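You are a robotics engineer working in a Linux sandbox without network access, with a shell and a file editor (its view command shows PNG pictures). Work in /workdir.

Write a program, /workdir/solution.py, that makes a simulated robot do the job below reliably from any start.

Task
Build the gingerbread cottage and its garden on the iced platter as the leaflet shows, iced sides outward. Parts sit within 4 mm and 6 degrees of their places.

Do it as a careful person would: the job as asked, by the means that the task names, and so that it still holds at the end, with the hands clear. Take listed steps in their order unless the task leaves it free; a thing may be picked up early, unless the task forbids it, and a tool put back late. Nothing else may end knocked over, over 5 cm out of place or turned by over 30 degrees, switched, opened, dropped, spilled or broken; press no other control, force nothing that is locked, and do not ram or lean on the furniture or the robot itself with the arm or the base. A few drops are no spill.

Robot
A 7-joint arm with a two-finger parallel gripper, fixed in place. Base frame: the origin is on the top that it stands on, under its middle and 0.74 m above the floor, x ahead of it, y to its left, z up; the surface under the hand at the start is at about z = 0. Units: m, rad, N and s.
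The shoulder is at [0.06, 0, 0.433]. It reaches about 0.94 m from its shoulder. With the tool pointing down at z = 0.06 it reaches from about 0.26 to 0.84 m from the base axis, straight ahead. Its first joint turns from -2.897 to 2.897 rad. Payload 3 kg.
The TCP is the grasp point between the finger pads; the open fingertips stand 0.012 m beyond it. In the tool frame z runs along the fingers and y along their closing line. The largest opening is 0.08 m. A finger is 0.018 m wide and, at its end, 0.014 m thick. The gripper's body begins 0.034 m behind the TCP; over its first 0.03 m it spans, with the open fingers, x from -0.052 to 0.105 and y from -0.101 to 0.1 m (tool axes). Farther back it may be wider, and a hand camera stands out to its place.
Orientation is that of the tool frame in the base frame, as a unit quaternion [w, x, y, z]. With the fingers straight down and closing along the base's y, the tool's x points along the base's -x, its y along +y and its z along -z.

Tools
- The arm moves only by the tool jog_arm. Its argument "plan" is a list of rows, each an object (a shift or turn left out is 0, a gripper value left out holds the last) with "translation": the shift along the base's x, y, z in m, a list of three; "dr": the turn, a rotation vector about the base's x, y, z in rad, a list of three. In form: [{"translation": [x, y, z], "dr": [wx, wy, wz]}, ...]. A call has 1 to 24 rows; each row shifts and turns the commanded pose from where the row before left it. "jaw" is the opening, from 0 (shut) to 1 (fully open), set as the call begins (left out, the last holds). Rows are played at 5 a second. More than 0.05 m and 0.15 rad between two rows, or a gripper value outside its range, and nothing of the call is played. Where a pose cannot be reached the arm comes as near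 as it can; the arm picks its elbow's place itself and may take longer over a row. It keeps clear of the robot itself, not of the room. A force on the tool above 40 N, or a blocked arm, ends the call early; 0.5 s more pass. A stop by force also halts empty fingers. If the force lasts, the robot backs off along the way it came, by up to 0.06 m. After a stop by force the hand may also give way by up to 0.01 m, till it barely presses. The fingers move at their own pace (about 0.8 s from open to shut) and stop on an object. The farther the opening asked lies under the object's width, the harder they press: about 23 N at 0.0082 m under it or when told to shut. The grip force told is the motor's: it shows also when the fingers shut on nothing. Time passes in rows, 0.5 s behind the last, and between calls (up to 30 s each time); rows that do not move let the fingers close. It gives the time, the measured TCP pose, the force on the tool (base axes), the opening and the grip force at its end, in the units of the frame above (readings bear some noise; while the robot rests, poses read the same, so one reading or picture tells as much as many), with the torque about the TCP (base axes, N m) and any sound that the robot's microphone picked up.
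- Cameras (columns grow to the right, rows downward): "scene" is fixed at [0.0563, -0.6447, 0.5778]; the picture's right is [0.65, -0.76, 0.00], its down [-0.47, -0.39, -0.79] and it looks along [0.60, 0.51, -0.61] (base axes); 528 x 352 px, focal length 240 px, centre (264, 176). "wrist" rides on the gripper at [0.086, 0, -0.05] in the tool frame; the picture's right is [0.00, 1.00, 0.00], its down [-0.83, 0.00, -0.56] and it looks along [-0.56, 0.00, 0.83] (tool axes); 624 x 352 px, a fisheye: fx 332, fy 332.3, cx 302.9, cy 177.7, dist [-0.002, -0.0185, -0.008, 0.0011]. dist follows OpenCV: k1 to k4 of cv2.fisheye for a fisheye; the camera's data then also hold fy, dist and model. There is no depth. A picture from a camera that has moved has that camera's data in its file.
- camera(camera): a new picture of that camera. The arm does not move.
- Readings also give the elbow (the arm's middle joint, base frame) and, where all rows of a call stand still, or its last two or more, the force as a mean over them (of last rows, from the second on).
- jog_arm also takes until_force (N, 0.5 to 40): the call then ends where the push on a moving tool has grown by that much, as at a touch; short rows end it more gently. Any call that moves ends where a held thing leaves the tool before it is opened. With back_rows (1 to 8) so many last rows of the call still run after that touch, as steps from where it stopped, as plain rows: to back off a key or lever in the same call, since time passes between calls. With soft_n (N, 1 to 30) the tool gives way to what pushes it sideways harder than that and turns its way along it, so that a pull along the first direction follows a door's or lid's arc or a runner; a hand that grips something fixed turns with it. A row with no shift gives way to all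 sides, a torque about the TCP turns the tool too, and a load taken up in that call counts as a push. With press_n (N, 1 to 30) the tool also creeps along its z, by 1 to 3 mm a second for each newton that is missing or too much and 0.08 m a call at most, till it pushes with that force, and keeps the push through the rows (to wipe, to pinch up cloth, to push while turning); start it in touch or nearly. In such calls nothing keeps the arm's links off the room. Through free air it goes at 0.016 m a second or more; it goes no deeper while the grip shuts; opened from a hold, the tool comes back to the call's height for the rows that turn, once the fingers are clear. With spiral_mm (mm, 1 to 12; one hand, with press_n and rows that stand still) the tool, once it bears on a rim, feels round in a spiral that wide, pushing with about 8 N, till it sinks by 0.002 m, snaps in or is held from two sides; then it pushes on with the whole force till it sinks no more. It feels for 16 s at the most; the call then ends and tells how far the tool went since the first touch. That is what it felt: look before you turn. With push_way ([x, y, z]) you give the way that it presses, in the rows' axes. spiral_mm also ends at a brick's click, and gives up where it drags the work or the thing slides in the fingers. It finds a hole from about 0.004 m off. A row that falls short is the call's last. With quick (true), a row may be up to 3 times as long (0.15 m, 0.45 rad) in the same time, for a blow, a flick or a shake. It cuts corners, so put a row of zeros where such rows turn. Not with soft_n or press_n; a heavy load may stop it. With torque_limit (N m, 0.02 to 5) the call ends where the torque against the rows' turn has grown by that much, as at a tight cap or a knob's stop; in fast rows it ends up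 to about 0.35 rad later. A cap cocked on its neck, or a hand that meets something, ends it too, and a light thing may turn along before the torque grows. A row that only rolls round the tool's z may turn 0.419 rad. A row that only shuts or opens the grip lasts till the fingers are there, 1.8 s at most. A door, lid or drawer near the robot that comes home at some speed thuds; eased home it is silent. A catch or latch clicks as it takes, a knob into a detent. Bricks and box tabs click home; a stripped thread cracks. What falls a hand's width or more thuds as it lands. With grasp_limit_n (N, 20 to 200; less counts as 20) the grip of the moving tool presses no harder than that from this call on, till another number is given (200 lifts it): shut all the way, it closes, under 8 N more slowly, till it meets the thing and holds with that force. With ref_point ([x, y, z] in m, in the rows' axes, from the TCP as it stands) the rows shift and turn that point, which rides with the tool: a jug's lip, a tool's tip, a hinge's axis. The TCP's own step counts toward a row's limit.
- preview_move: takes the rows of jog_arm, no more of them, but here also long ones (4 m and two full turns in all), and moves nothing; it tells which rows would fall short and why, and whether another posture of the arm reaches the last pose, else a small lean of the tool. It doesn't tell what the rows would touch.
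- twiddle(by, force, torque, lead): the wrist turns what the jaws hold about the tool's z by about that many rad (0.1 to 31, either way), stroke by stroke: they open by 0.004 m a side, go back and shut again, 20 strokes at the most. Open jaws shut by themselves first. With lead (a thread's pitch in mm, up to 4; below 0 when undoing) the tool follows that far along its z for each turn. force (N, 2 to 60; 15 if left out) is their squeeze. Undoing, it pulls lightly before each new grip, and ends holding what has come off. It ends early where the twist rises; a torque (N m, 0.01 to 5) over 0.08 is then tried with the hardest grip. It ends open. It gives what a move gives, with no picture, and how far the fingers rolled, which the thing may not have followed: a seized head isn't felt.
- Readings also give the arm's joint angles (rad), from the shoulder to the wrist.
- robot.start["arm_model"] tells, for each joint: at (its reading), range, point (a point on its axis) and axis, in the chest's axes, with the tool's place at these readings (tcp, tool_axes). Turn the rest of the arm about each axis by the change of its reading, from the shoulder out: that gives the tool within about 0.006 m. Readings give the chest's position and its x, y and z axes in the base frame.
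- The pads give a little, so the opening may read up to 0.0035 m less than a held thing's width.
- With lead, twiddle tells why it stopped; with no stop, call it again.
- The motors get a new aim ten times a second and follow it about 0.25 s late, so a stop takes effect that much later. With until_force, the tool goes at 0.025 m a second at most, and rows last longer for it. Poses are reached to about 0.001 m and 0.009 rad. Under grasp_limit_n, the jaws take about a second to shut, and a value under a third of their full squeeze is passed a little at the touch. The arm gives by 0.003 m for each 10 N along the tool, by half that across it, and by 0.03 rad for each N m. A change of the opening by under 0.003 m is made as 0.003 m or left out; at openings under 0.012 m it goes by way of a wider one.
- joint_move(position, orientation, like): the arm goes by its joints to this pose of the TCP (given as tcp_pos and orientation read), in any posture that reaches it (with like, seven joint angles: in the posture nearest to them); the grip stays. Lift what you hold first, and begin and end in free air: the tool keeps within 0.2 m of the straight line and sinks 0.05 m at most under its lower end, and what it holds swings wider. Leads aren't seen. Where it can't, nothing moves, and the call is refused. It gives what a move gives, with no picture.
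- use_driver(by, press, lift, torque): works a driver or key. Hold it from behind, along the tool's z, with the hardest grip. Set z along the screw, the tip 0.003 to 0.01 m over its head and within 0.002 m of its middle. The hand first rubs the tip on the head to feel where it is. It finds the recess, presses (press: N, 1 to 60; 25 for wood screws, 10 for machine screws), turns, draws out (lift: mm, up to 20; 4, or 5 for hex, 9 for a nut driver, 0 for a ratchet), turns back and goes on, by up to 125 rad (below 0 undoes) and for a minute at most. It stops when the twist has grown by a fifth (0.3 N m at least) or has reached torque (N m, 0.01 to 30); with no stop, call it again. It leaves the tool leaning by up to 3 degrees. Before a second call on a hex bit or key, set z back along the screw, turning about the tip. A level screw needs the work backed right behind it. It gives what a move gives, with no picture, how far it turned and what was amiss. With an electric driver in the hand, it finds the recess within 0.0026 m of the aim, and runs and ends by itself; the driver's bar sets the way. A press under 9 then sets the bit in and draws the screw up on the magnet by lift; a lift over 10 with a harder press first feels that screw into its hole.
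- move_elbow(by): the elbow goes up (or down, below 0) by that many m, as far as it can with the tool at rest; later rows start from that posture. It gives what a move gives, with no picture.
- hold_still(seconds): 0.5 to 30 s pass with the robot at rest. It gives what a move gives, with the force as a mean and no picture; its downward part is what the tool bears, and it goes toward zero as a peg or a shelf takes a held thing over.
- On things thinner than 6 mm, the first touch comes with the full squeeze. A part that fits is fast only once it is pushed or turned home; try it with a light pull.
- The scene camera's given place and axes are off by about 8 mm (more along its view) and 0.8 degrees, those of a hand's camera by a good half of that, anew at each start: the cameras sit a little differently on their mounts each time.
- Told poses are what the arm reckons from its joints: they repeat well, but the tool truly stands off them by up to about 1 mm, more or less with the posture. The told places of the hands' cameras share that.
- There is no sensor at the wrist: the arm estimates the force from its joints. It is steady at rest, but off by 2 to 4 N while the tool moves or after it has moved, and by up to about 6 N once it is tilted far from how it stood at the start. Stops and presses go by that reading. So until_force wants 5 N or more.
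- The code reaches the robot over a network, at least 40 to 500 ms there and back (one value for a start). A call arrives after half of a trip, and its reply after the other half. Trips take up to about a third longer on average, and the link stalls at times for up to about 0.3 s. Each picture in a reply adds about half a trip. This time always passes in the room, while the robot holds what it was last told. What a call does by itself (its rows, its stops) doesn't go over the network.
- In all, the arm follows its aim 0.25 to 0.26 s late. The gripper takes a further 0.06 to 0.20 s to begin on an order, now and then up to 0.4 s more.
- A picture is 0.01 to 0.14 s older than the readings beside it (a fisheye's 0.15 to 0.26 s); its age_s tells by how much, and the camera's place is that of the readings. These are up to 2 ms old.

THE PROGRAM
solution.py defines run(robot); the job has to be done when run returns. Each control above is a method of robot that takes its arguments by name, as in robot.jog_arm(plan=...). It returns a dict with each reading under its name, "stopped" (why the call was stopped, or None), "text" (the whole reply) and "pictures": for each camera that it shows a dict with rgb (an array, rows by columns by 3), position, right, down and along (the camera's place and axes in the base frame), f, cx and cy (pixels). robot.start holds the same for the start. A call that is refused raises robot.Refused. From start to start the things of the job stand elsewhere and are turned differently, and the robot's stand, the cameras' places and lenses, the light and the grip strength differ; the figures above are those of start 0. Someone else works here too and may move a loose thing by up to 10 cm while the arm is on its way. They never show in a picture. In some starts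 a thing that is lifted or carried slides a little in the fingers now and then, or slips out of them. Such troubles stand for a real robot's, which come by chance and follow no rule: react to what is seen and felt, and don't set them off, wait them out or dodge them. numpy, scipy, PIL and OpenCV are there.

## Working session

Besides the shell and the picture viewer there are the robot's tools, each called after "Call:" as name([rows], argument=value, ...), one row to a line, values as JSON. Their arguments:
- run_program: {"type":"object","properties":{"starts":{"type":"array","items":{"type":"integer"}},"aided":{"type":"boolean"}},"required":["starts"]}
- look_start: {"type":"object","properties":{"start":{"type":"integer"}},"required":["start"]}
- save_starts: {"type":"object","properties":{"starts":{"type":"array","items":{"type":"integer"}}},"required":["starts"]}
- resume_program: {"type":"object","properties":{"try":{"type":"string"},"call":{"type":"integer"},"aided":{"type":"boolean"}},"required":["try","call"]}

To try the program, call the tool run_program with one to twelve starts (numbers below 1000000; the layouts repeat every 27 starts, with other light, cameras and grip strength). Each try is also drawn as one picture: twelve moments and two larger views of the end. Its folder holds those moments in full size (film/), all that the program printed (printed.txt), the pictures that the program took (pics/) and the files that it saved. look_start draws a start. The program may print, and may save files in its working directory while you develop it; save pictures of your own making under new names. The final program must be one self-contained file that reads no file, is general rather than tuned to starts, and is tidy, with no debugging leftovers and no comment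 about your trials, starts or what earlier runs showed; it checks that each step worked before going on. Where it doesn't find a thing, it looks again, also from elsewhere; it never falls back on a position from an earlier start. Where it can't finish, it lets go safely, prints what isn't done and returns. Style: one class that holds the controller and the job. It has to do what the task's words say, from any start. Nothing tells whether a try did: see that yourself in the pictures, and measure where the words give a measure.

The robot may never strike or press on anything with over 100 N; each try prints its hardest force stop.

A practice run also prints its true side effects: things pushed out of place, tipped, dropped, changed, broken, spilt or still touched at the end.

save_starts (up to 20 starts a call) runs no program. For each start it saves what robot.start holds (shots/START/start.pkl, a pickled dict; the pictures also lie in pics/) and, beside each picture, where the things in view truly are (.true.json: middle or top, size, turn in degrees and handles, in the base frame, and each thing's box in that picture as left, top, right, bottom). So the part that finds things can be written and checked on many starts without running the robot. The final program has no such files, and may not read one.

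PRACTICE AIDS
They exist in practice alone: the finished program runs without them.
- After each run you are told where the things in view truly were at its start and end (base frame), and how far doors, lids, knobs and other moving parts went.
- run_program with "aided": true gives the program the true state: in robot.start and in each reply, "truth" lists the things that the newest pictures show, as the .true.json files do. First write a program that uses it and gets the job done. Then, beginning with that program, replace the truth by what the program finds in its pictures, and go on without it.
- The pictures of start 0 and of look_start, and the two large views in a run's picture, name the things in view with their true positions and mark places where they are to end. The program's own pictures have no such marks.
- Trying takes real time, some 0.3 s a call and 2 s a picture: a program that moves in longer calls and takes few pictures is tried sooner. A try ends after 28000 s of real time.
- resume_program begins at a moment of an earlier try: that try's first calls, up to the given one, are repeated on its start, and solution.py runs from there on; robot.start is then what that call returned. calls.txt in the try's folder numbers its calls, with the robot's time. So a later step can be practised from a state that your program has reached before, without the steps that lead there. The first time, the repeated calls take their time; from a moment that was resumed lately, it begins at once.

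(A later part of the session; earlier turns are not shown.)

```bash
cd /workdir; cat src/x11.py; cat src/x14.py | head -45; grep -h -B2 -A12 "LOST.*lolli" runs/04[0-2]*/log.txt | cut -c1-190 | head -70
```

```text
class Dropper(Dev):
    todrop=()
    def put(s, part, goal):
        k=13-len(s.open_steps()); s.armed = k in s.todrop and part.name==LEAFLET[k].name
        if s.armed: s.todrop.remove(k)
        try: return super().put(part, goal)
        finally: s.armed=False
    def follow(s, poses, step=40, **o):
        if getattr(s,'armed',False) and s.held and len(poses)>4:
            s.armed=False; cut=int(s.r2.integers(0,len(poses)-2))
            super().follow(poses[:cut+1], step); h,s.held=s.held,None
            s.robot.log('DROPPING',h.name,cut,len(poses),s.rel(s.tool@h.in_hand))
            super().follow(poses[cut+1:cut+4], step, jaw=(s.opening+6)/80); s.held=h
            super().follow([], jaw=0)
        return super().follow(poses, step, **o)
    def survey(s, views):
        s.r2=np.random.default_rng(int(abs(s.mount[0,3])*1e5)); s.todrop=[int(k) for k in s.r2.permutation(DROPS)[:NDROP] if s.r2.uniform()<PDROP]; s.robot.log('TODROP',s.todrop)
        super().survey(views)
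def run(robot):
    np.set_printoptions(suppress=True, linewidth=200); t = time.time(); P = Proxy(robot); b = Dropper(P)
    try: b.build()
    except BaseException: P.log(traceback.format_exc()); print('EXC')
    P.log('end', round(time.time() - t))
DROPS=[0,1,2,3,6,7,8,9,10,11,12]; NDROP=1; PDROP=.5; CAP=900

def run(robot):
    np.set_printoptions(suppress=True, linewidth=200); P = Proxy(robot); b = Dev(P)
    b.find_platter(); b.calibrate(); nominal(b); rng=np.random.default_rng(int(abs(b.mount[0,3])*1e4)); t0=time.time()
    fails=0; k=11; W=b.platter.pose; part=b.parts[k]; G=W@LEAFLET[11].pose
    def T(): return tr(P,part.name)['tilt']
    def Y():
        t=tr(P,part.name); return round((t['yaw']-np.degrees(np.arctan2(W[1,0],W[0,0]))+45)%90-45)
    b.move(part,b.goals(part,LEAFLET[11])); o0=P.last['opening']
    goal=b.nearest_goal(part,LEAFLET[11])
    R=next(R for R in (G@h.pose for h in KINDS[part.name].grips[:2]) if b.reachable(R,.2))
    hold=Record(pose=inv(goal.pose)@R)
    def at(xyz,turn=0):
        M=R@frame(yaw=turn); M[:3,3]=carry_points(G,xyz)+FINGERTIP*UP; return M
    def creep(xyz,n=2):
        for _ in range(n):
            b.follow([at(xyz)],1)
            if gap(b.tool,at(xyz))[0]<.3: break
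    def head(): return carry_points(inv(G)@part.pose,HEAD*UP)
    def stroke(to,press,lift,side=0):
        h=head(); top=carry_points(inv(G)@part.pose,part.shape.corners)[:,2].max()
        move=(np.r_[to,0]-h*(1,1,0))*(60.5/47.5); start=np.r_[h[:2]-move[:2]/2+[side,0],top]; r=[]
        b.set_jaws(0); b.travel(at(start+22*UP)); b.follow([at(start+3*UP)],4); b.follow([at(start+1.5*UP)],1); f0=np.array(P.last['wrist_force'])
        b.follow([at(start-press*UP)],.7); r.append(T()); p0=carry_points(inv(G),b.tool[:3,3]); f1=P.last['wrist_force'][2]-f0[2]
        end=np.r_[p0[:2]+move[:2],68-press]
        b.follow([at((start-press*UP+end)/2+.25*(68-top)*UP),at(end)],1.5); creep(end); r.append(T()); e=carry_points(inv(G),b.tool[:3,3])-end-FINGERTIP*UP; f2=P.last['wrist_force'][2]-f0[2]
        b.follow([at(end+(press+1.5)*UP)],lift); r.append(T()); e2=carry_points(inv(G),b.tool[:3,3])-end
        b.follow([at(end+24*UP)],6); r.append(T())
        return r,e.round(1),e2[:2].round(1),round(f1),round(f2)
    b.measure(part,hold); part.views=[]
    while time.time()-t0<700 and fails<3 and P.n<700:
        try:
            h=head()[:2]; y0=Y()
            if abs(y0)>25 or T()>25: break
            if T()<7:
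                a=np.radians(rng.choice([0,90,90,180,270,270])+rng.normal(0,15)); stroke(7*np.array([np.cos(a),np.sin(a)]),1.2,1); H=None
            else:
                H=float(rng.choice([0,.8,1.6])); press=float(rng.choice([1,1.8])); lift=float(rng.choice([.3,1]))
                res=stroke(-h*4.5/47.5-unit(h)*H,press,lift)
            b.measure(part,hold); part.views=[]
            if H is not None: P.log('TRIAL',H,press,lift,*res,'| from',h.round(1),y0,'to',head()[:2].round(1),Y(),'OK' if T()<6 else '')
        except (Stuck,Dropped) as e:
            P.log('TROUBLE',repr(e)); fails+=1
            if b.held or not part.found: break
[1157 2334] DROPPING yellow lollipop 8 55 [  9.  317.4  55.7  -0.2   0.  -54.2]
[1159 2337] TROUBLE Dropped('it slipped from the fingers')
[1159 2337] LOST yellow lollipop
[1176 2365] REVIEW door:0.55/62 hear:0.42/115 wall:0.79/367 wall:0.46/213 roof:0.55/104 cand:0.89/297 arch:0.65/586 fenc:0.37/226 yell:0.83/110!LOST pink:0.70/270
[1177 2367]  found yellow lollipop [ 12.2 316.1  14.8  45.2  82.9 101.8] 337 0.82 true [ 39. 334.  21.] y35.0 t79
[1177 2367] recognise 5 False 5.3
[1191 2392]  found yellow lollipop [ 12.4 316.2  14.6 -71.5  38.4 -45.4] 659 0.81 true [ 39. 334.  21.] y35.0 t79
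[1191 2392] recognise 10 False 8.2
[1191 2392] NOPLAN yellow lollipop 0.5
[1191 2392] TROUBLE Stuck('no grip takes the yellow lollipop to its place')
[1191 2392] RESULT 11:FAIL(48)
[1191 2392] plan pink lollipop grip [ 0.  0. 57.] [ 0.    0.26 -0.97] [1. 0. 0.] goal [ 40. 118.  24.   0.   0.   0.] 0.3
[1197 2414]  meas pink lollipop [ 79.6 360.   12.    0.    0.    0.5] d [-0.4  0.   0.   0.   0.   0.5] 79 0.72 arm [ 0.4 -0.2 -0.1] true [ 80. 359.  46.] y90.0 t0
[1203 2430] DROPPING pink lollipop 15 19 [ 43.9 147.   64.5   0.2  -0.    0.1]
[1205 2433] TROUBLE Dropped('it slipped from the fingers')
[1205 2433] LOST pink lollipop
[1222 2459] REVIEW door:0.66/531 hear:0.63/322 wall:0.81/734 wall:0.61/746 roof:0.68/218 cand:0.93/556 arch:0.62/596 fenc:0.56/539 pink:0.72/109!LOST
[1223 2461]  found pink lollipop [ 93.4 113.8  27.3  21.5 -87.3  11.6] 347 0.94 true [ 62. 101.  27.] y-69.0 t90
[1223 2461] recognise 5 False 6.4
[1238 2488]  found pink lollipop [ 93.3 113.8  27.3  18.1 -88.4  15.2] 697 0.93 true [ 62. 101.  27.] y-69.0 t90
[1238 2488] recognise 10 False 9.2
[1238 2488] plan pink lollipop grip [ 9.  3. 34.] [-1. -0.  0.] [ 0. -0. -1.] goal [121.4 152.1  16.   90.7 -52.4  90.7] 5.1
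[1244 2514]  meas pink lollipop [ 93.4 113.8  27.2  17.5 -88.7  15.7] d [-0.  -0.  -0.  -0.  -0.1  0.7] 127 0.88 arm [ 0.2 -0.  -0.1] true [ 62. 101.  27.] y-69.0 t90
[1250 2529] TROUBLE Stuck('the fingers did not close on the pink lollipop')
[1250 2529] LOST pink lollipop
[1269 2559] REVIEW door:0.63/475 hear:0.70/189 wall:0.89/631 wall:0.64/363 roof:0.36/114 cand:0.94/447 arch:0.57/281 fenc:0.55/616 pink:0.88/144!LOST
[1270 2561]  found pink lollipop [ 96.5 115.1  27.3  15.7 -89.1  18. ] 293 0.82 true [ 65. 102.  27.] y-68.0 t90
[1270 2561] recognise 5 False 5.8
[1285 2589]  found pink lollipop [ 96.5 115.2  27.2  13.9 -89.2  19.8] 579 0.81 true [ 65. 102.  27.] y-68.0 t90
[1285 2589] recognise 10 False 9.0
[1285 2589] plan pink lollipop grip [13.  0. 29.] [-0.94  0.   -0.34] [ 0. -1. -0.] goal [101.4 182.1  16.   90.7 -52.4  90.7] 4.6
[1290 2612]  meas pink lollipop [ 96.5 115.2  27.3  15.5 -89.2  18.2] d [ 0.1 -0.  -0.1 -0.  -0.3 -2. ] 111 0.8 arm [-0.3 -0.5 -1.1] true [ 65. 102.  27.] y-68.0 t90
[1295 2626] TROUBLE Stuck('the fingers did not close on the pink lollipop')
[1295 2626] LOST pink lollipop
[1312 2653] REVIEW door:0.71/575 hear:0.67/415 wall:0.84/755 wall:0.64/552 roof:0.74/264 cand:0.94/553 arch:0.71/359 fenc:0.62/571 pink:0.80/138!LOST
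[1313 2656]  found pink lollipop [ 96.7 113.3  26.9   8.1 -90.3  23.3] 280 0.82 true [ 65. 101.  27.] y-70.0 t90
[1313 2656] recognise 5 False 6.0
[1329 2681]  found pink lollipop [ 96.7 113.3  27.4  11.5 -90.4  19.9] 557 0.81 true [ 65. 101.  27.] y-70.0 t90
[1329 2681] recognise 10 False 8.8
[1329 2681] RESULT 12:FAIL(138)
[1329 2681] end
--
[1163 2752] DROPPING yellow lollipop 7 55 [  9.9 323.2  55.4   0.   -0.3 -47. ]
[1165 2756] TROUBLE Dropped('it slipped from the fingers')
[1165 2756] LOST yellow lollipop
[1182 2789] REVIEW door:0.59/29 hear:0.40/53 wall:0.93/104 wall:0.67/43 roof:0.11/18 roof:0.91/94 cand:0.89/35 fork:0.77/145 arch:0.82/271 fenc:0.62/188 yell:0.85/119!LOST pink:0.62/235
[1183 2792]  found yellow lollipop [ 36.7 325.6  15.4  65.   70.3 -58.9] 334 0.87 true [ 42. 292.  15.] y-170.0 t90
[1183 2792] recognise 5 False 5.7
[1199 2822]  found yellow lollipop [ 36.5 325.7  15.2  57.6  78.3 -68.2] 691 0.9 true [ 42. 292.  15.] y-170.0 t90
[1199 2822] recognise 10 False 8.7
[1199 2822] plan yellow lollipop grip [-11.   1.  34.] [ 0.94  0.34 -0.  ] [-0.  0.  1.] goal [  77.1  269.9   26.1 -127.3    0.   127.3] 2.8
[1204 2843]  meas yellow lollipop [ 36.7 325.5  15.3  57.8  78.8 -67.9] d [-0.2  0.1  0.2 -0.2  0.5  0. ] 122 0.88 arm [ 0.5 -0.4 -0.1] true [ 42. 292.  15.] y-170.0 t90
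[1210 2862] TROUBLE Stuck('the fingers did not close on the yellow lollipop')
[1210 2862] LOST yellow lollipop
[1227 2898] REVIEW door:0.58/43 hear:0.60/86 wall:0.94/102 wall:0.56/52 roof:0.42/40 roof:0.90/107 cand:0.81/73 fork:0.67/188 arch:0.79/201 fenc:0.67/208 yell:0.88/138!LOST pink:0.59/272
[1228 2901]  found yellow lollipop [ 36.6 328.8  14.4  68.   64.  -53.1] 292 0.78 true [ 42. 296.  15.] y-170.0 t90
[1228 2901] recognise 5 False 8.2
[1244 2934]  found yellow lollipop [ 36.4 329.   14.9  65.3  68.8 -57.7] 571 0.75 true [ 42. 296.  15.] y-170.0 t90
[1244 2934] recognise 10 False 12.2
[1244 2934] plan yellow lollipop grip [-11.  -1.  34.] [ 0.94 -0.34  0.  ] [ 0. -0. -1.] goal [  32.1  251.4   26.1 -110.4   29.6  110.4] 2.8
[1249 2962]  meas yellow lollipop [ 36.8 328.8  15.3  65.9  69.2 -57.4] d [-0.4  0.4  0.3  0.1  0.6  0.1] 89 0.64 arm [ 0.1 -0.4  0.2] true [ 42. 296.  15.] y-170.0 t90
[1255 2980] TROUBLE Stuck('the fingers did not close on the yellow lollipop')
[1255 2980] LOST yellow lollipop
[1270 3013] REVIEW door:0.59/17 hear:0.88/34 wall:0.92/101 wall:0.00/0 roof:0.00/0 roof:0.92/84 cand:0.32/66 fork:0.82/95 arch:0.74/225 fenc:0.67/130 yell:0.64/138!LOST pink:0.71/256
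[1271 3017]  found yellow lollipop [ 35.3 332.   15.2  78.8 -58.8  71.9] 293 0.77 true [ 41. 298.  15.] y-170.0 t90
[1271 3017] recognise 5 False 8.2
[1285 3050]  found yellow lollipop [ 35.7 331.8  14.7  72.1 -70.3  82.6] 592 0.78 true [ 41. 298.  15.] y-170.0 t90
[1285 3050] recognise 10 False 12.9
[1285 3050] RESULT 11:FAIL(135)
[1285 3050] plan pink lollipop grip [ 0.  0. 57.] [ 0.  0. -1.] [-1.  0.  0.] goal [ 40. 118.  24.   0.   0.  -0.] 0.4
```

```bash
cd /workdir; ls; wc -l src/*.py; cat src/mk.sh; grep -n "GAIN" src/*.py
```

```text
__pycache__
dev
m_scene.png
m_wrist.png
pics
runs
shots
solution.py
src
src_v1
src_v10
src_v11
src_v2
src_v3
src_v4
src_v5
src_v6
src_v7
src_v8
src_v9
start0
tab.py
tab2.py
v.png
v2.png
   236 src/a_head.py
   184 src/b_cam.py
   127 src/c_kit.py
   180 src/c_search.py
   837 src/d_class.py
    76 src/e_dev.py
     4 src/e_run.py
    18 src/x0.py
    21 src/x1.py
    49 src/x10.py
    25 src/x11.py
    50 src/x12.py
    22 src/x13.py
    44 src/x14.py
    43 src/x15.py
    21 src/x16.py
    45 src/x17.py
    34 src/x18.py
    50 src/x19.py
    43 src/x2.py
    34 src/x20.py
    54 src/x3.py
    46 src/x4.py
     9 src/x5.py
    40 src/x6.py
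    33 src/x7.py
    18 src/x8.py
    34 src/x9.py
    52 src/xx.py
  2429 total
cd /workdir/src; cat a_head.py b_cam.py c_kit.py c_search.py d_class.py > ../dev/lib.py; cat ../dev/lib.py ${1:-e_dev.py} $2 > ../solution.py; python3 -c "import ast;ast.parse(open('/workdir/solution.py').read())"
src/d_class.py:17:GAIN = 2
src/d_class.py:727:            turn = np.clip(GAIN * turn_between(self.nearest_goal(part, target).pose, part.pose)[2], -0.45, 0.45)
src/x20.py:31:                globals()['GAIN']=rng.choice([1.3,2.5]); P.log('GAIN',GAIN); b.stand_up(part,LEAFLET[k]); P.log('RESULT',part.name,b.sits(part,LEAFLET[k]),b.T(part),b.Y(part))
src/xx.py:49:                globals()['GAIN']=rng.choice([1.3,2.5]); P.log('GAIN',GAIN); b.stand_up(part,LEAFLET[k]); P.log('RESULT',part.name,b.sits(part,LEAFLET[k]),b.T(part),b.Y(part))
```

```bash
cd /workdir; cat src/a_head.py src/b_cam.py src/c_kit.py
```

```text
"""Builds the gingerbread cottage and its garden on the iced platter.

Lengths are in mm, poses are 4 x 4 matrices in the base frame.  Every part is a union of
convex solids; the same model serves to find it in the hand camera's pictures, to keep the
hand clear of it and to check where it sits.  A part's frame has its origin in the middle of
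its foot, x out of its iced face, y along its foot and z up.  The platter's frame has its
origin on the table under its middle, x toward the garden front and y along its long side.
"""
from collections import Counter
from contextlib import suppress
from functools import lru_cache
from itertools import chain, combinations, islice, product

import cv2
import numpy as np
from scipy import ndimage
from scipy.optimize import least_squares
from scipy.spatial import ConvexHull
from scipy.spatial.transform import Rotation

inv = np.linalg.inv
norm = np.linalg.norm
FACE, UP = np.array([1.0, 0.0, 0.0]), np.array([0.0, 0.0, 1.0])


class Record:
    """A bundle of named values."""

    def __init__(self, **values):
        self.__dict__.update(values)


def frame(x=0, y=0, z=0, yaw=0, pitch=0, roll=0):
    pose = np.eye(4)
    pose[:3, :3] = Rotation.from_euler("ZYX", [yaw, pitch, roll], degrees=True).as_matrix()
    pose[:3, 3] = x, y, z
    return pose


def carry_points(pose, points):
    return np.asarray(points) @ pose[:3, :3].T + pose[:3, 3]


def shifted(pose, shift):
    return frame(*shift) @ pose


def twist(step, about=(0, 0, 0)):
    """The motion by step (a shift and a rotation vector) about a point."""
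    pose = np.eye(4)
    pose[:3, :3] = cv2.Rodrigues(np.array(step[3:], float))[0]
    pose[:3, 3] = step[:3] + np.asarray(about) - pose[:3, :3] @ about
    return pose


def turn_between(start, end):
    return Rotation.from_matrix(end[:3, :3] @ start[:3, :3].T).as_rotvec()


def motion(start, end):
    return np.r_[(end - start)[:3, 3], turn_between(start, end)]


def gap(first, second, at=(0, 0, 0)):
    """Distance (mm, at a point of the body) and angle (degrees) between two poses."""
    return (norm(carry_points(first, at) - carry_points(second, at)),
            np.degrees(norm(turn_between(first, second))))


def unit(vectors):
    return vectors / np.maximum(norm(vectors, axis=-1, keepdims=True), 1e-9)


# ---------------------------------------------------------------- shapes

DOUGH, ICING, GREEN, YELLOW, PINK, WOOD, WALNUT, BOARD, OTHER, PALE = range(10)


def solid(corners, colour, step=2.5):
    """A convex solid: its planes, and points along its edges with the two faces that meet there."""
    hull = ConvexHull(corners)
    edges = []
    for i, neighbours in enumerate(hull.neighbors):
        for k, j in enumerate(neighbours):
            first, second = hull.equations[i, :3], hull.equations[j, :3]
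            if i < j and first @ second < 0.9999:
                a, b = hull.points[np.delete(hull.simplices[i], k)]
                count = int(np.ceil(norm(b - a) / step))
                edges += [(a + (b - a) * (n + 0.5) / count, unit(b - a), first, second) for n in range(count)]
    centre = (hull.min_bound + hull.max_bound) / 2
    return Record(planes=np.unique(hull.equations.round(5), axis=0), edges=np.array(edges), colour=colour,
                  corners=hull.points[hull.vertices], low=hull.min_bound, high=hull.max_bound,
                  centre=centre, radius=norm(hull.points - centre, axis=1).max())


def box(xs, ys, zs, colour, step=4):
    return solid(list(product(xs, ys, zs)), colour, step)


def slab(outline, colour=DOUGH, half=4.0, bevel=0.8):
    """A convex piece of a plate with bevelled edges, from its outline in (y, z)."""
    outline = np.array(outline, float)
    outline = outline[ConvexHull(outline).vertices]
    along = unit(np.roll(outline, -1, 0) - outline)
    after = along[:, ::-1] * [-1, 1]
    before = np.roll(after, 1, 0)
    inset = outline + bevel * (before + after) / (1 + (before * after).sum(1, keepdims=True))
    return solid([(side * x, y, z) for side in (-1, 1) for x, ring in ((half - bevel, outline), (half, inset))
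                  for y, z in ring], colour)


def turned(profile, colour, at=(0, 0, 0), sides=16):
    """A solid of revolution about z, from (radius, z) pairs."""
    angles = np.arange(sides) * 2 * np.pi / sides
    return solid([(r * np.cos(a) + at[0], r * np.sin(a) + at[1], z + at[2]) for r, z in profile for a in angles], colour)


def mirrored(*outlines):
    return [slab([(side * y, z) for y, z in outline]) for outline in outlines for side in (-1, 1)]


def rectangle(y0, y1, z0, z1):
    return [(y0, z0), (y1, z0), (y1, z1), (y0, z1)]


def depth_inside(solids, points):
    """How deep points lie in a union of solids (below zero: about how far outside)."""
    return np.max([-(points @ s.planes[:, :3].T + s.planes[:, 3]).max(-1) for s in solids], axis=0)


def shape(solids):
    """A union of solids; an edge that several of them share counts once."""
    bare = [s.edges[depth_inside(solids[:k], s.edges[:, 0]) < -0.05] if k else s.edges for k, s in enumerate(solids)]
    colours = np.concatenate([np.full(len(edges), s.colour) for s, edges in zip(solids, bare)])
    corners = np.concatenate([s.corners for s in solids])
    low, high = corners.min(0), corners.max(0)
    cloud = np.concatenate([corners] + [s.edges[:, 0] for s in solids])
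    cloud = cloud[np.unique(np.round(cloud / 2), axis=0, return_index=True)[1]]
    return Record(solids=solids, edges=np.concatenate(bare), colours=colours, corners=corners, cloud=cloud, low=low, high=high,
                  centre=(low + high) / 2, radius=norm(high - low) / 2)


def clearance(movers, obstacles, enough):
    """The least distance between two lists of bodies, up to enough."""
    for mover, obstacle in product(movers, obstacles):
        apart = norm(centre_of(mover) - centre_of(obstacle)) - mover.shape.radius - obstacle.shape.radius
        for one, other in ((mover, obstacle), (obstacle, mover)) if apart < enough else ():
            points = carry_points(inv(other.pose) @ one.pose, one.shape.cloud)
            points = points[((points > other.shape.low - enough) & (points < other.shape.high + enough)).all(1)]
            if len(points):
                low, high = points.min(0) - max(enough, 0), points.max(0) + max(enough, 0)
                near = [s for s in other.shape.solids if (s.high > low).all() and (s.low < high).all()]
                enough = min(enough, -depth_inside(near, points).max()) if near else enough
    return enough


def centre_of(body):
    return carry_points(body.pose, body.shape.centre)


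def gable(door):
    middle = [slab([(-35.3, 45), (35.3, 45), (35.3, 82.7), (0, 118), (-35.3, 82.7)])]
    sides = mirrored([(44.7, 0), (62, 0), (62, 56), (44.7, 73.3)], [(60, 51), (70.3, 61.3), (65, 66.6), (54.7, 56.3)])
    if door:
        return shape(middle + sides + mirrored(rectangle(13, 62, 0, 32), rectangle(13, 35.3, 0, 60),
                                               [(13, 34), (20, 34), (20, 50), (2, 50), (2, 45)]))
    return shape(middle + sides + [slab(rectangle(-62, 62, 0, 32)), slab(rectangle(-35.3, 35.3, 0, 60))])


def wall():
    return shape([slab(rectangle(-58, 58, 34, 66)), slab(rectangle(-33.3, 33.3, 0, 66))] + mirrored(rectangle(42.7, 58, 0, 66)))


def tree(forked):
    crown = [(28 * np.cos(a), 60 + 28 * np.sin(a)) for a in np.radians(np.linspace(-80.3, 80.3, 13))]
    sides = mirrored(crown[:-1] + [(7, 87), (4.7, 85)], rectangle(4.7, 12, 0, 45), [(4.7, 0), (22, 0), (22, 10), (12, 20), (4.7, 20)])
    bridge = rectangle(-12, 12, 0, 43) if forked else [(-12, 45), (12, 45), (12, 84), (4.7, 87.6), (-4.7, 87.6), (-12, 84)]
    return shape(sides + [slab(bridge)])


def fence():
    pickets = [slab([(y - 7.5, 0), (y + 7.5, 0), (y + 7.5, 29.5), (y, 38.5), (y - 7.5, 29.5)]) for y in (-22.5, -7.5, 7.5, 22.5)]
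    return shape(pickets + [slab(rectangle(-30, 30, 0, 29.5))])


HEAD, TOP = 55.0, 68.0  # from a lollipop's tip to the middle and to the top of its head
RIM, PLAY = 12.0, 1.0  # how high its hole holds it, and how much wider that is than its stick


def lollipop(colour):
    head = [(13 * np.sin(a), HEAD + 13 * np.cos(a)) for a in np.radians(np.arange(0, 360, 45))]
    return shape([slab(head, colour, half=3.3), turned([(1.3, 0), (2.5, 3), (2.5, 45)], ICING)])


def candy_stick():
    angles = np.radians(np.arange(0, 360, 15))
    return shape([solid([(6 * np.sin(a), y, 6 + 6 * np.cos(a)) for y in (-60, 60) for a in angles], ICING)])


def rails(half):
    return shape([solid([(side * x, y, z) for y in (-half, half) for x, z in ((4.7, 0), (4.7, 10), (12.7, 10), (12.7, 0))],
                        WOOD) for side in (-1, 1)])


SOCKETS = [(-63, -45, 66.2), (13, -45, 66.2), (-40, 100, 26.1), (73, -95, 34.2), (73, 5, 34.2)]
GUMDROPS = [(60, 75), (40, 118)]
BOARD_TOP, PLATTER_TOP = 12.0, 24.0
BEADS = np.array([(x + dx, y + end * (half - dy), 26.8) for x, y, half in SOCKETS for end in (-1, 1)
                  for dx, dy in [(side * 8.1, 6.5 + 4.3 * k) for side in (-1, 1) for k in range(3)]
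                  + [(5.1 * k, 0) for k in (-1, 0, 1)]])


@lru_cache(maxsize=None)
def platter():
    bead = [(3.65 * np.cos(a), 5.6 * np.sin(a)) for a in np.radians([-30, 0, 25, 50, 75])]
    return shape([box((-95, 95), (-140, 140), (BOARD_TOP, PLATTER_TOP), WALNUT)]
                 + [turned(bead, ICING, at, 10) for at in BEADS]
                 + [turned([(11, 24), (11, 38)], GREEN, (x, y, 0), 24) for x, y in GUMDROPS])


FINGERTIP = 12.0  # how far the fingers reach beyond the TCP


@lru_cache(maxsize=None)
def fingers(opening):
    return shape([solid([(x * wide, side * (opening / 2 + y), z) for x in (-1, 1)
                         for wide, thick, z in ((9, 14, FINGERTIP), (11, 24, -34)) for y in (0, thick)], OTHER)
                  for side in (-1, 1)])


PALM = shape([box(xs, (-half, half), zs, OTHER, 8) for xs, half, zs in (
    ((-26, 26), 101, (-64, -34)), ((-33, 33), 101, (-110, -64)), ((-52, 105), 13, (-64, -34)),
    ((60, 105), 35, (-90, -34)), ((-55, 70), 50, (-270, -64)))])
ARM_LINK = shape([turned([(40, -55), (70, -20), (70, 20), (40, 55)], OTHER, sides=6)])
LEAFLET_ROOM = shape([solid([(x, y, z) for y in (-300, 350) for x, z in ((-150, 0), (-284, 268), (-420, 268), (-420, 0))],
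                            OTHER, 15)])


# ---------------------------------------------------------------- pictures

def make_view(picture, mount):
    """A hand camera picture with its lens and its pose, corrected by the camera's mounting error."""
    u, _, v = np.linalg.svd(np.array([picture["right"], picture["down"], picture["along"]]).T)
    told = frame(*np.array(picture["position"]) * 1000)
    told[:3, :3] = u @ v
    return Record(told=told, pose=told @ mount, rgb=np.asarray(picture["rgb"]),
                  focal=np.array([picture["f"], picture.get("fy", picture["f"])]),
                  middle=np.array([picture["cx"], picture["cy"]]), lens=np.r_[np.array(picture["dist"])[::-1], 1])


def project(view, points):
    local = (points - view.pose[:3, 3]) @ view.pose[:3, :3]
    radius = np.maximum(np.hypot(local[..., 0], local[..., 1]), 1e-9)
    angle = np.minimum(np.arctan2(radius, local[..., 2]), 1.45)
    return local[..., :2] * (angle * np.polyval(view.lens, angle * angle) / radius)[..., None] * view.focal + view.middle


def rays_of(view, pixels):
    flat = (pixels - view.middle) / view.focal
    angle = bent = norm(flat, axis=-1)
    for _ in range(6):
        angle = bent / np.polyval(view.lens, np.minimum(angle, 1.45) ** 2)
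    return np.concatenate([unit(flat) * np.sin(angle)[..., None], np.cos(angle)[..., None]], -1) @ view.pose[:3, :3].T


def in_picture(view, pixels, border=3):
    return ((pixels > border) & (pixels < np.array(view.rgb.shape[1::-1]) - 1 - border)).all(-1)


def read(image, pixels):
    return ndimage.map_coordinates(image, [pixels[..., 1], pixels[..., 0]], float, order=1, mode="nearest")


def cast(eye, rays, bodies):
    """Distance to, body index of and colour of what each ray meets first."""
    depth, owner, colour = np.full(len(rays), np.inf), np.full(len(rays), -1), np.full(len(rays), OTHER)

    def passing(origin, directions, ball):
        toward = ball.centre - origin
        return np.flatnonzero(directions @ toward > np.sqrt(toward @ toward - ball.radius ** 2)
                              if norm(toward) > ball.radius else np.ones(len(directions), bool))

    for index, body in enumerate(bodies):
        origin, local = carry_points(inv(body.pose), eye), rays @ body.pose[:3, :3]
        near = passing(origin, local, body.shape)
        local = local[near]
        for piece in body.shape.solids if len(near) else []:
            some = passing(origin, local, piece)
            if len(some):
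                rate = local[some] @ piece.planes[:, :3].T
                reach = -(piece.planes[:, :3] @ origin + piece.planes[:, 3]) / np.where(rate == 0, 1e-12, rate)
                enter, leave = np.where(rate < 0, reach, 0).max(1), np.where(rate >= 0, reach, np.inf).min(1)
                hit = (enter < leave) & (enter < depth[near[some]])
                which = near[some[hit]]
                depth[which], owner[which], colour[which] = enter[hit], index, piece.colour
    return depth, owner, colour


def render(view, bodies, step=2):
    """What the model expects at every step-th pixel."""
    rows, columns = view.rgb.shape[:2]
    pixels = np.stack(np.meshgrid(np.arange(0, columns, step), np.arange(0, rows, step)), -1)
    layers = cast(view.pose[:3, 3], rays_of(view, pixels.reshape(-1, 2)), bodies)
    return [layer.reshape(pixels.shape[:2]) for layer in layers]


def ramp(value, low, high):
    return np.clip((value - low) / (high - low), 0, 1)


def classify(view, board_colour):
    """Adds to a view how much each pixel looks like each colour of the kit, judged against the board.

    BOARD and PALE tell dough and icing from the board by hue alone, which also holds in the shade;
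    WALNUT tells dough from the dark platter by brightness too, which also holds where it gleams.
    """
    view.tone = (cv2.GaussianBlur(np.float32(view.rgb), (0, 0), 0.7) + 2) / np.float32(board_colour + 2)
    red, blue = (np.log(view.tone[..., k] / view.tone[..., 1]) for k in (0, 2))
    green = ramp(-red, 0.02, 0.2) * ramp(-blue, 0.1, 0.35)
    foliage = np.minimum(cv2.dilate(green, np.ones((7, 7))), ramp(-blue, 0.15, 0.35))
    view.like = {BOARD: np.maximum(ramp(red, 0.08, 0.33), foliage), PALE: ramp(red + blue, 0.05, 0.22), GREEN: green,
                 DOUGH: np.maximum(ramp(red, 0.46, 0.58) * ramp(-blue, 0.18, 0.38), foliage),
                 ICING: ramp(-red, -0.45, -0.3) * ramp(np.log(view.tone[..., 2]), -0.5, 0.7),
                 YELLOW: ramp(-blue, 0.5, 0.85) * ramp(-red, -0.56, -0.46) * ramp(red, 0.1, 0.25),
                 PINK: ramp(red, 0.45, 0.65) * ramp(blue, 0.12, 0.3)}
    view.like[WALNUT] = view.like[DOUGH] / 2 + 1.4 * ramp(np.log(view.tone[..., 0]), -1.6, 0.6)
    return view


def outline_of(view, body, bodies):
    """The body's silhouette points that stand out against what lies behind them."""
    eye = view.pose[:3, 3]
    edges = body.shape.edges @ body.pose[:3, :3].T
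    sight = edges[:, 0] + body.pose[:3, 3] - eye
    keep = ((edges[:, 2] * sight).sum(1) * (edges[:, 3] * sight).sum(1) < 0) & (body.shape.colours < WOOD)
    edges, sight, colours = edges[keep], sight[keep], body.shape.colours[keep]
    normal = np.cross(edges[:, 1], unit(sight))
    keep = (norm(normal, axis=1) > 0.25) & in_picture(view, project(view, eye + sight))
    edges, sight, colours, normal = edges[keep], sight[keep], colours[keep], unit(normal[keep])
    normal *= np.sign((normal * (edges[:, 2] + edges[:, 3])).sum(1))[:, None]
    distance = norm(sight, axis=1)
    aside = normal * distance[:, None] / view.focal[0]
    depth, _, colour = cast(eye, unit(np.r_[sight - 0.3 * aside, sight + 2 * aside]), bodies)
    depth, behind = depth.reshape(2, -1), colour.reshape(2, -1)[1]
    keep = (depth[0] > distance - 10) & (depth[1] > distance - 0.5) & (behind != colours)
    colours = np.select([(colours == DOUGH) & np.isin(behind, (BOARD, WALNUT)), (colours == ICING) & (behind == BOARD)], [behind, PALE], colours)
    return eye + sight[keep], normal[keep], edges[keep, 1], colours[keep]


def match_outline(view, body, bodies, reach):
    """Looks for the silhouette in the picture, up to reach pixels across it."""
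    points, normal, tangent, colours = outline_of(view, body, bodies)
    pixels = project(view, points)
    across = unit(project(view, points + 0.1 * tangent) - pixels)[:, ::-1] * [1, -1]
    scale = ((project(view, points + 0.1 * normal) - pixels) * across).sum(1) / 0.1
    across, scale = across * np.sign(scale)[:, None], abs(scale)
    steps = np.arange(-reach - 2, reach + 2.01, 0.5)
    lines = pixels[:, None] + steps[:, None] * across[:, None]
    like = np.zeros(lines.shape[:2])
    for colour in np.unique(colours):
        like[colours == colour] = read(view.like[colour], lines[colours == colour])
    tone = np.stack([read(view.tone[..., k], lines) for k in range(3)], -1)
    drop = np.clip(like[:, :-6] - like[:, 6:], 0, 1)
    sharp = norm(tone[:, 2:-4] - tone[:, 4:-2], axis=-1) * np.minimum(drop, 0.4)
    steps = steps[3:-3]
    best = np.clip((drop * np.sqrt(sharp) * np.exp(-0.5 * (steps / reach) ** 2)).argmax(1), 2, len(steps) - 3)
    rows = np.arange(len(best))
    best = np.clip(best - 2 + sharp[rows[:, None], best[:, None] + np.arange(-2, 3)].argmax(1), 1, len(steps) - 2)
    a, b, c = (sharp[rows, best + k] for k in (-1, 0, 1))
    offset = steps[best] + np.clip(0.25 * (a - c) / np.minimum(a - 2 * b + c, -1e-9), -0.5, 0.5)
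    found = (drop[rows, best] > 0.25) & (b >= a) & (b >= c)
    return Record(points=points[found], normal=normal[found], scale=scale[found], offset=offset[found],
                  expected=len(points), all=pixels)


def hand_in(view):
    return Record(shape=view.fingers, pose=view.pose @ view.to_tool)


def fit(views, free, scenery, reaches=(6, 4, 3, 2), drift=(1.0, 0.002)):
    """Moves the free bodies till their silhouettes lie on the pictures' edges.

    free lists (body, slack): the body may give by about slack (mm and rad along its own axes).
    Each view may give by drift, as the arm's told pose is a little off.  Notes in each body how
    many of its silhouette points should show, and how many and what share of them then lie on an edge.
    """
    first_view = 6 * len(free)
    slack = np.concatenate([give for _, give in free] + [np.repeat(drift, 3)] * len(views))
    total = np.zeros(len(slack))
    for reach in reaches:
        rows, offsets = [], []
        for k, view in enumerate(views):
            bodies = scenery + [body for body, _ in free] + [hand_in(view)]
            for i, (body, _) in enumerate(free):
                seen = match_outline(view, body, bodies, reach)
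                pull = seen.normal * seen.scale[:, None]

                def moving(axes, about):
                    return np.c_[pull @ axes, np.cross(seen.points - about, pull) @ axes]

                row = np.zeros((len(pull), len(slack)))
                row[:, 6 * i:6 * i + 6] = moving(body.pose[:3, :3], centre_of(body))
                row[:, first_view + 6 * k:first_view + 6 * k + 6] = -moving(view.pose[:3, :3], view.pose[:3, 3])
                rows.append(row)
                offsets.append(seen.offset)
        rows, offsets = np.concatenate(rows) * slack, np.concatenate(offsets)
        step = np.zeros(len(slack))
        for spread in np.geomspace(reach, max(0.6, reach / 5), 8):
            weighted = rows.T / (1 + ((offsets - rows @ step) / spread) ** 2) ** 2 / 2
            step = np.linalg.solve(weighted @ rows + np.eye(len(slack)), weighted @ offsets - total)
        total += step
        step = (step * slack).reshape(-1, 6)
        for (body, _), move in zip(free, step):
            body.pose = body.pose @ twist(move, body.shape.centre)
        for view, move in zip(views, step[len(free):]):
            view.pose = view.pose @ twist(move)
    for body, _ in free:
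        seen = [match_outline(view, body, scenery + [b for b, _ in free] + [hand_in(view)], 3) for view in views]
        body.matched, body.expected = sum((abs(s.offset) < np.maximum(1.2, 0.6 * s.scale)).sum() for s in seen), sum(s.expected for s in seen)
        body.share = body.matched / max(1, body.expected)


# ---------------------------------------------------------------- the kit and the leaflet's steps

def grip(at, along, closing, width, cost=0.0):
    """A way to hold a part: the tool's pose in the part's frame, the width between the pads, and how poor a way it is."""
    pose = frame(*at)
    pose[:3, :3] = np.array([np.cross(closing, along), closing, along]).T
    return Record(pose=pose, width=width, by_faces=abs(closing[0]) > 0.9, cost=cost)


def in_plane(degrees):
    """The direction in a part's plane that leans so far from straight down."""
    return np.array([0, np.sin(np.radians(degrees)), -np.cos(np.radians(degrees))])


def kind(body_shape, spots, count=1, thick=8, span=72, colour=DOUGH, two_faced=True, rack=None, rolls=(0,)):
    """A kind of part.  spots are the (y, z, lean of the fingers) at which its faces are best taken;
    span is the widest grip across its rim; rolls are the turns in its own plane at which it stands in a rack."""
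    grips = [grip((0, mirror * y, z), in_plane(mirror * lean), (side, 0, 0), thick)
             for y, z, lean in spots for mirror in ((1, -1) if y or lean else (1,)) for side in (1, -1)]
    return Record(shape=body_shape, grips=grips, count=count, thick=thick, span=span, colour=colour,
                  two_faced=two_faced, rack=rack, rolls=rolls)


GABLE_SPOTS = [(0, 92, 0), (0, 98, 20), (-10, 90, 40), (-25, 70, 65)]
TREE_SPOTS = [(-16, 64, 0), (-16, 72, 0), (-16, 72, 15), (-16, 72, 30), (-16, 68, 50)]
LOLLIPOP_SPOTS = [(0, 57, lean) for lean in (0, 15, 25, 35, 50)]
LONG_RACK, SHORT_RACK = rails(56), rails(26)
HOLDER = shape([turned([(10, 0), (10, 16)], WOOD)])
KINDS = {
    "door gable": kind(gable(True), GABLE_SPOTS, two_faced=False, rack=LONG_RACK, rolls=(0, 97.7, -97.7, 141.7, -141.7)),
    "heart gable": kind(gable(False), GABLE_SPOTS, two_faced=False, rack=LONG_RACK, rolls=(0, 97.7, -97.7, 141.7, -141.7)),
    "wall": kind(wall(), [(0, 45, 0), (0, 58.5, 0), (0, 60, 0), (0, 60, 20), (-50, 55, 45), (-50, 50, 65)],
                 2, two_faced=False, rack=LONG_RACK, rolls=(0, 90, -90, 180)),
    "roof": kind(shape([slab(rectangle(-60, 60, 0, 81))]),
                 [(0, 58, 0), (0, 66, 0), (0, 73, 0), (0, 73, 20), (-59, 55, 42), (-59, 55, 55), (-59, 45, 70)],
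                 2, two_faced=False, rack=LONG_RACK, rolls=(0, 90, -90, 180)),
    "candy stick": kind(candy_stick(), [(0, 13.5, 0), (0, 14.5, 15), (0, 15.5, 30)], thick=12, span=0, colour=ICING),
    "forked tree": kind(tree(True), TREE_SPOTS, rack=SHORT_RACK, rolls=(0, 95.7, -95.7)),
    "arched tree": kind(tree(False), TREE_SPOTS, rack=SHORT_RACK, rolls=(0, 95.7, -95.7)),
    "fence": kind(fence(), [(0, 25, 0), (-8, 30, 15), (-22, 33, 28), (-20, 29, 40), (-20, 27, 50), (-20, 27, 60)],
                  2, rack=SHORT_RACK, rolls=(0, 90, -90, 180)),
    "yellow lollipop": kind(lollipop(YELLOW), LOLLIPOP_SPOTS, thick=6.6, span=30, colour=YELLOW, rack=HOLDER),
    "pink lollipop": kind(lollipop(PINK), LOLLIPOP_SPOTS, thick=6.6, span=30, colour=PINK, rack=HOLDER),
}
LOOK_ALIKES = [{"door gable", "heart gable"}, {"forked tree", "arched tree"}]


def face_grips(sort, toward, outline):
    """Grips on a part's two faces, with the fingers pointing that way in its plane."""
    across = np.cross(FACE, toward)
    ahead, aside = outline @ toward, outline @ across
    pad = np.array([a * toward + b * across for a, b in product((2, 6, 10), (-5, 0, 5))])
    for offset, bite in product(sort.shape.centre @ across + np.arange(-55, 56, 11), (20, 9, -1.5, -4)):
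        line = ahead[abs(aside - offset) < 5]
        at = (line.min(initial=999) + bite) * toward + offset * across
        if (depth_inside(sort.shape.solids, at + pad) > 0).mean() > 0.6:
            cost = 1 + norm(at - sort.shape.centre) / 80 + (20 - bite) / 30
            yield from (grip(at, toward, side * FACE, sort.thick, cost) for side in (1, -1))


def rim_grips(sort, toward, outline):
    """Grips across a part's rim where the pads meet it squarely, with the fingers leaning that way from over a face."""
    across = np.cross(FACE, toward)
    ahead, aside = outline @ toward, outline @ across
    offsets = np.arange(ahead.min() + 5, ahead.max() - 5)

    def span(offset, half):
        return np.ptp(aside[abs(ahead - offset) < half])

    runs, count = ndimage.label([20 < span(offset, 9.7) < min(sort.span, span(offset, 2) + 1) for offset in offsets])
    for run in (offsets[runs == k + 1] for k in range(count)):
        for offset in run[len(run) // 2 % 5::5]:
            strip = aside[abs(ahead - offset) < 9.7]
            at = offset * toward + (strip.min() + strip.max()) / 2 * across
            flat = min(span(offset - 5, 2), span(offset + 5, 2)) / np.ptp(strip)
            cost = 3 + norm(at - sort.shape.centre) / 40 + 4 * (1 - flat)
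            for lean, out, depth in product(np.radians((0, 20, 35, 45, 55)), (FACE, -FACE), (3.2, 1.6)):
                along, forward = toward * np.sin(lean) - out * np.cos(lean), toward * np.cos(lean) + out * np.sin(lean)
                tip = at - depth * out + 9 * forward * (lean > 0)
                yield from (grip(tip - FINGERTIP * along, along, side * across, np.ptp(strip), cost + (depth < 2)) for side in (1, -1))


@lru_cache(maxsize=None)
def grips_of(name):
    """Every way to hold a kind of part, the best ones first."""
    sort = KINDS[name]
    outline = np.concatenate([sort.shape.corners] + [s.edges[:, 0] for s in sort.shape.solids])
    grips = [hold for make, lean in product((face_grips, rim_grips), range(0, 360, 15)) for hold in make(sort, in_plane(lean), outline)
             if depth_inside(PALM.solids, carry_points(inv(hold.pose), sort.shape.cloud[::5])).max() < -3]
    return sort.grips + sorted(grips, key=lambda hold: hold.cost)


def rolled_upright(stick):
    """The pose of a round stick, rolled about its length till its z points up."""
    pose, across = np.eye(4), unit(np.cross(stick.pose[:3, 1], UP))
    pose[:3] = np.array([across, stick.pose[:3, 1], np.cross(across, stick.pose[:3, 1]), centre_of(stick)]).T
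    return pose @ frame(*-stick.shape.centre)


def place(name, pose, depth, way=UP, above=(0, 0, 0)):
    """Where a part belongs.  It comes in against way, is guided for the last depth mm,
    and first lands by above (in its own axes) off its place."""
    return Record(name=name, pose=pose, depth=depth, way=np.array(way), above=np.array(above), holds={})


def roof_place(side):
    pose = frame(-25, -45 + side * 60.8, 86.8, yaw=90 * side, pitch=-45)
    return place("roof", pose, 10, pose[:3, 0], (0, 0, 3))


LEAFLET = [
    place("door gable", frame(13, -45, PLATTER_TOP), 9),
    place("heart gable", frame(-63, -45, PLATTER_TOP, yaw=180), 9),
    place("wall", frame(-25, -5, PLATTER_TOP, yaw=90), 83),
    place("wall", frame(-25, -85, PLATTER_TOP, yaw=-90), 83),
    roof_place(-1),
    roof_place(1),
    place("candy stick", frame(-25, -45, 144, yaw=90), 8),
    place("forked tree", frame(-40, 100, PLATTER_TOP), 9),
    place("arched tree", frame(-40, 100, PLATTER_TOP, yaw=90), 88),
    place("fence", frame(73, 5, PLATTER_TOP), 9),
    place("fence", frame(73, -95, PLATTER_TOP), 9),
    place("yellow lollipop", frame(*GUMDROPS[0], PLATTER_TOP), 14),
    place("pink lollipop", frame(*GUMDROPS[1], PLATTER_TOP), 14),
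]
```

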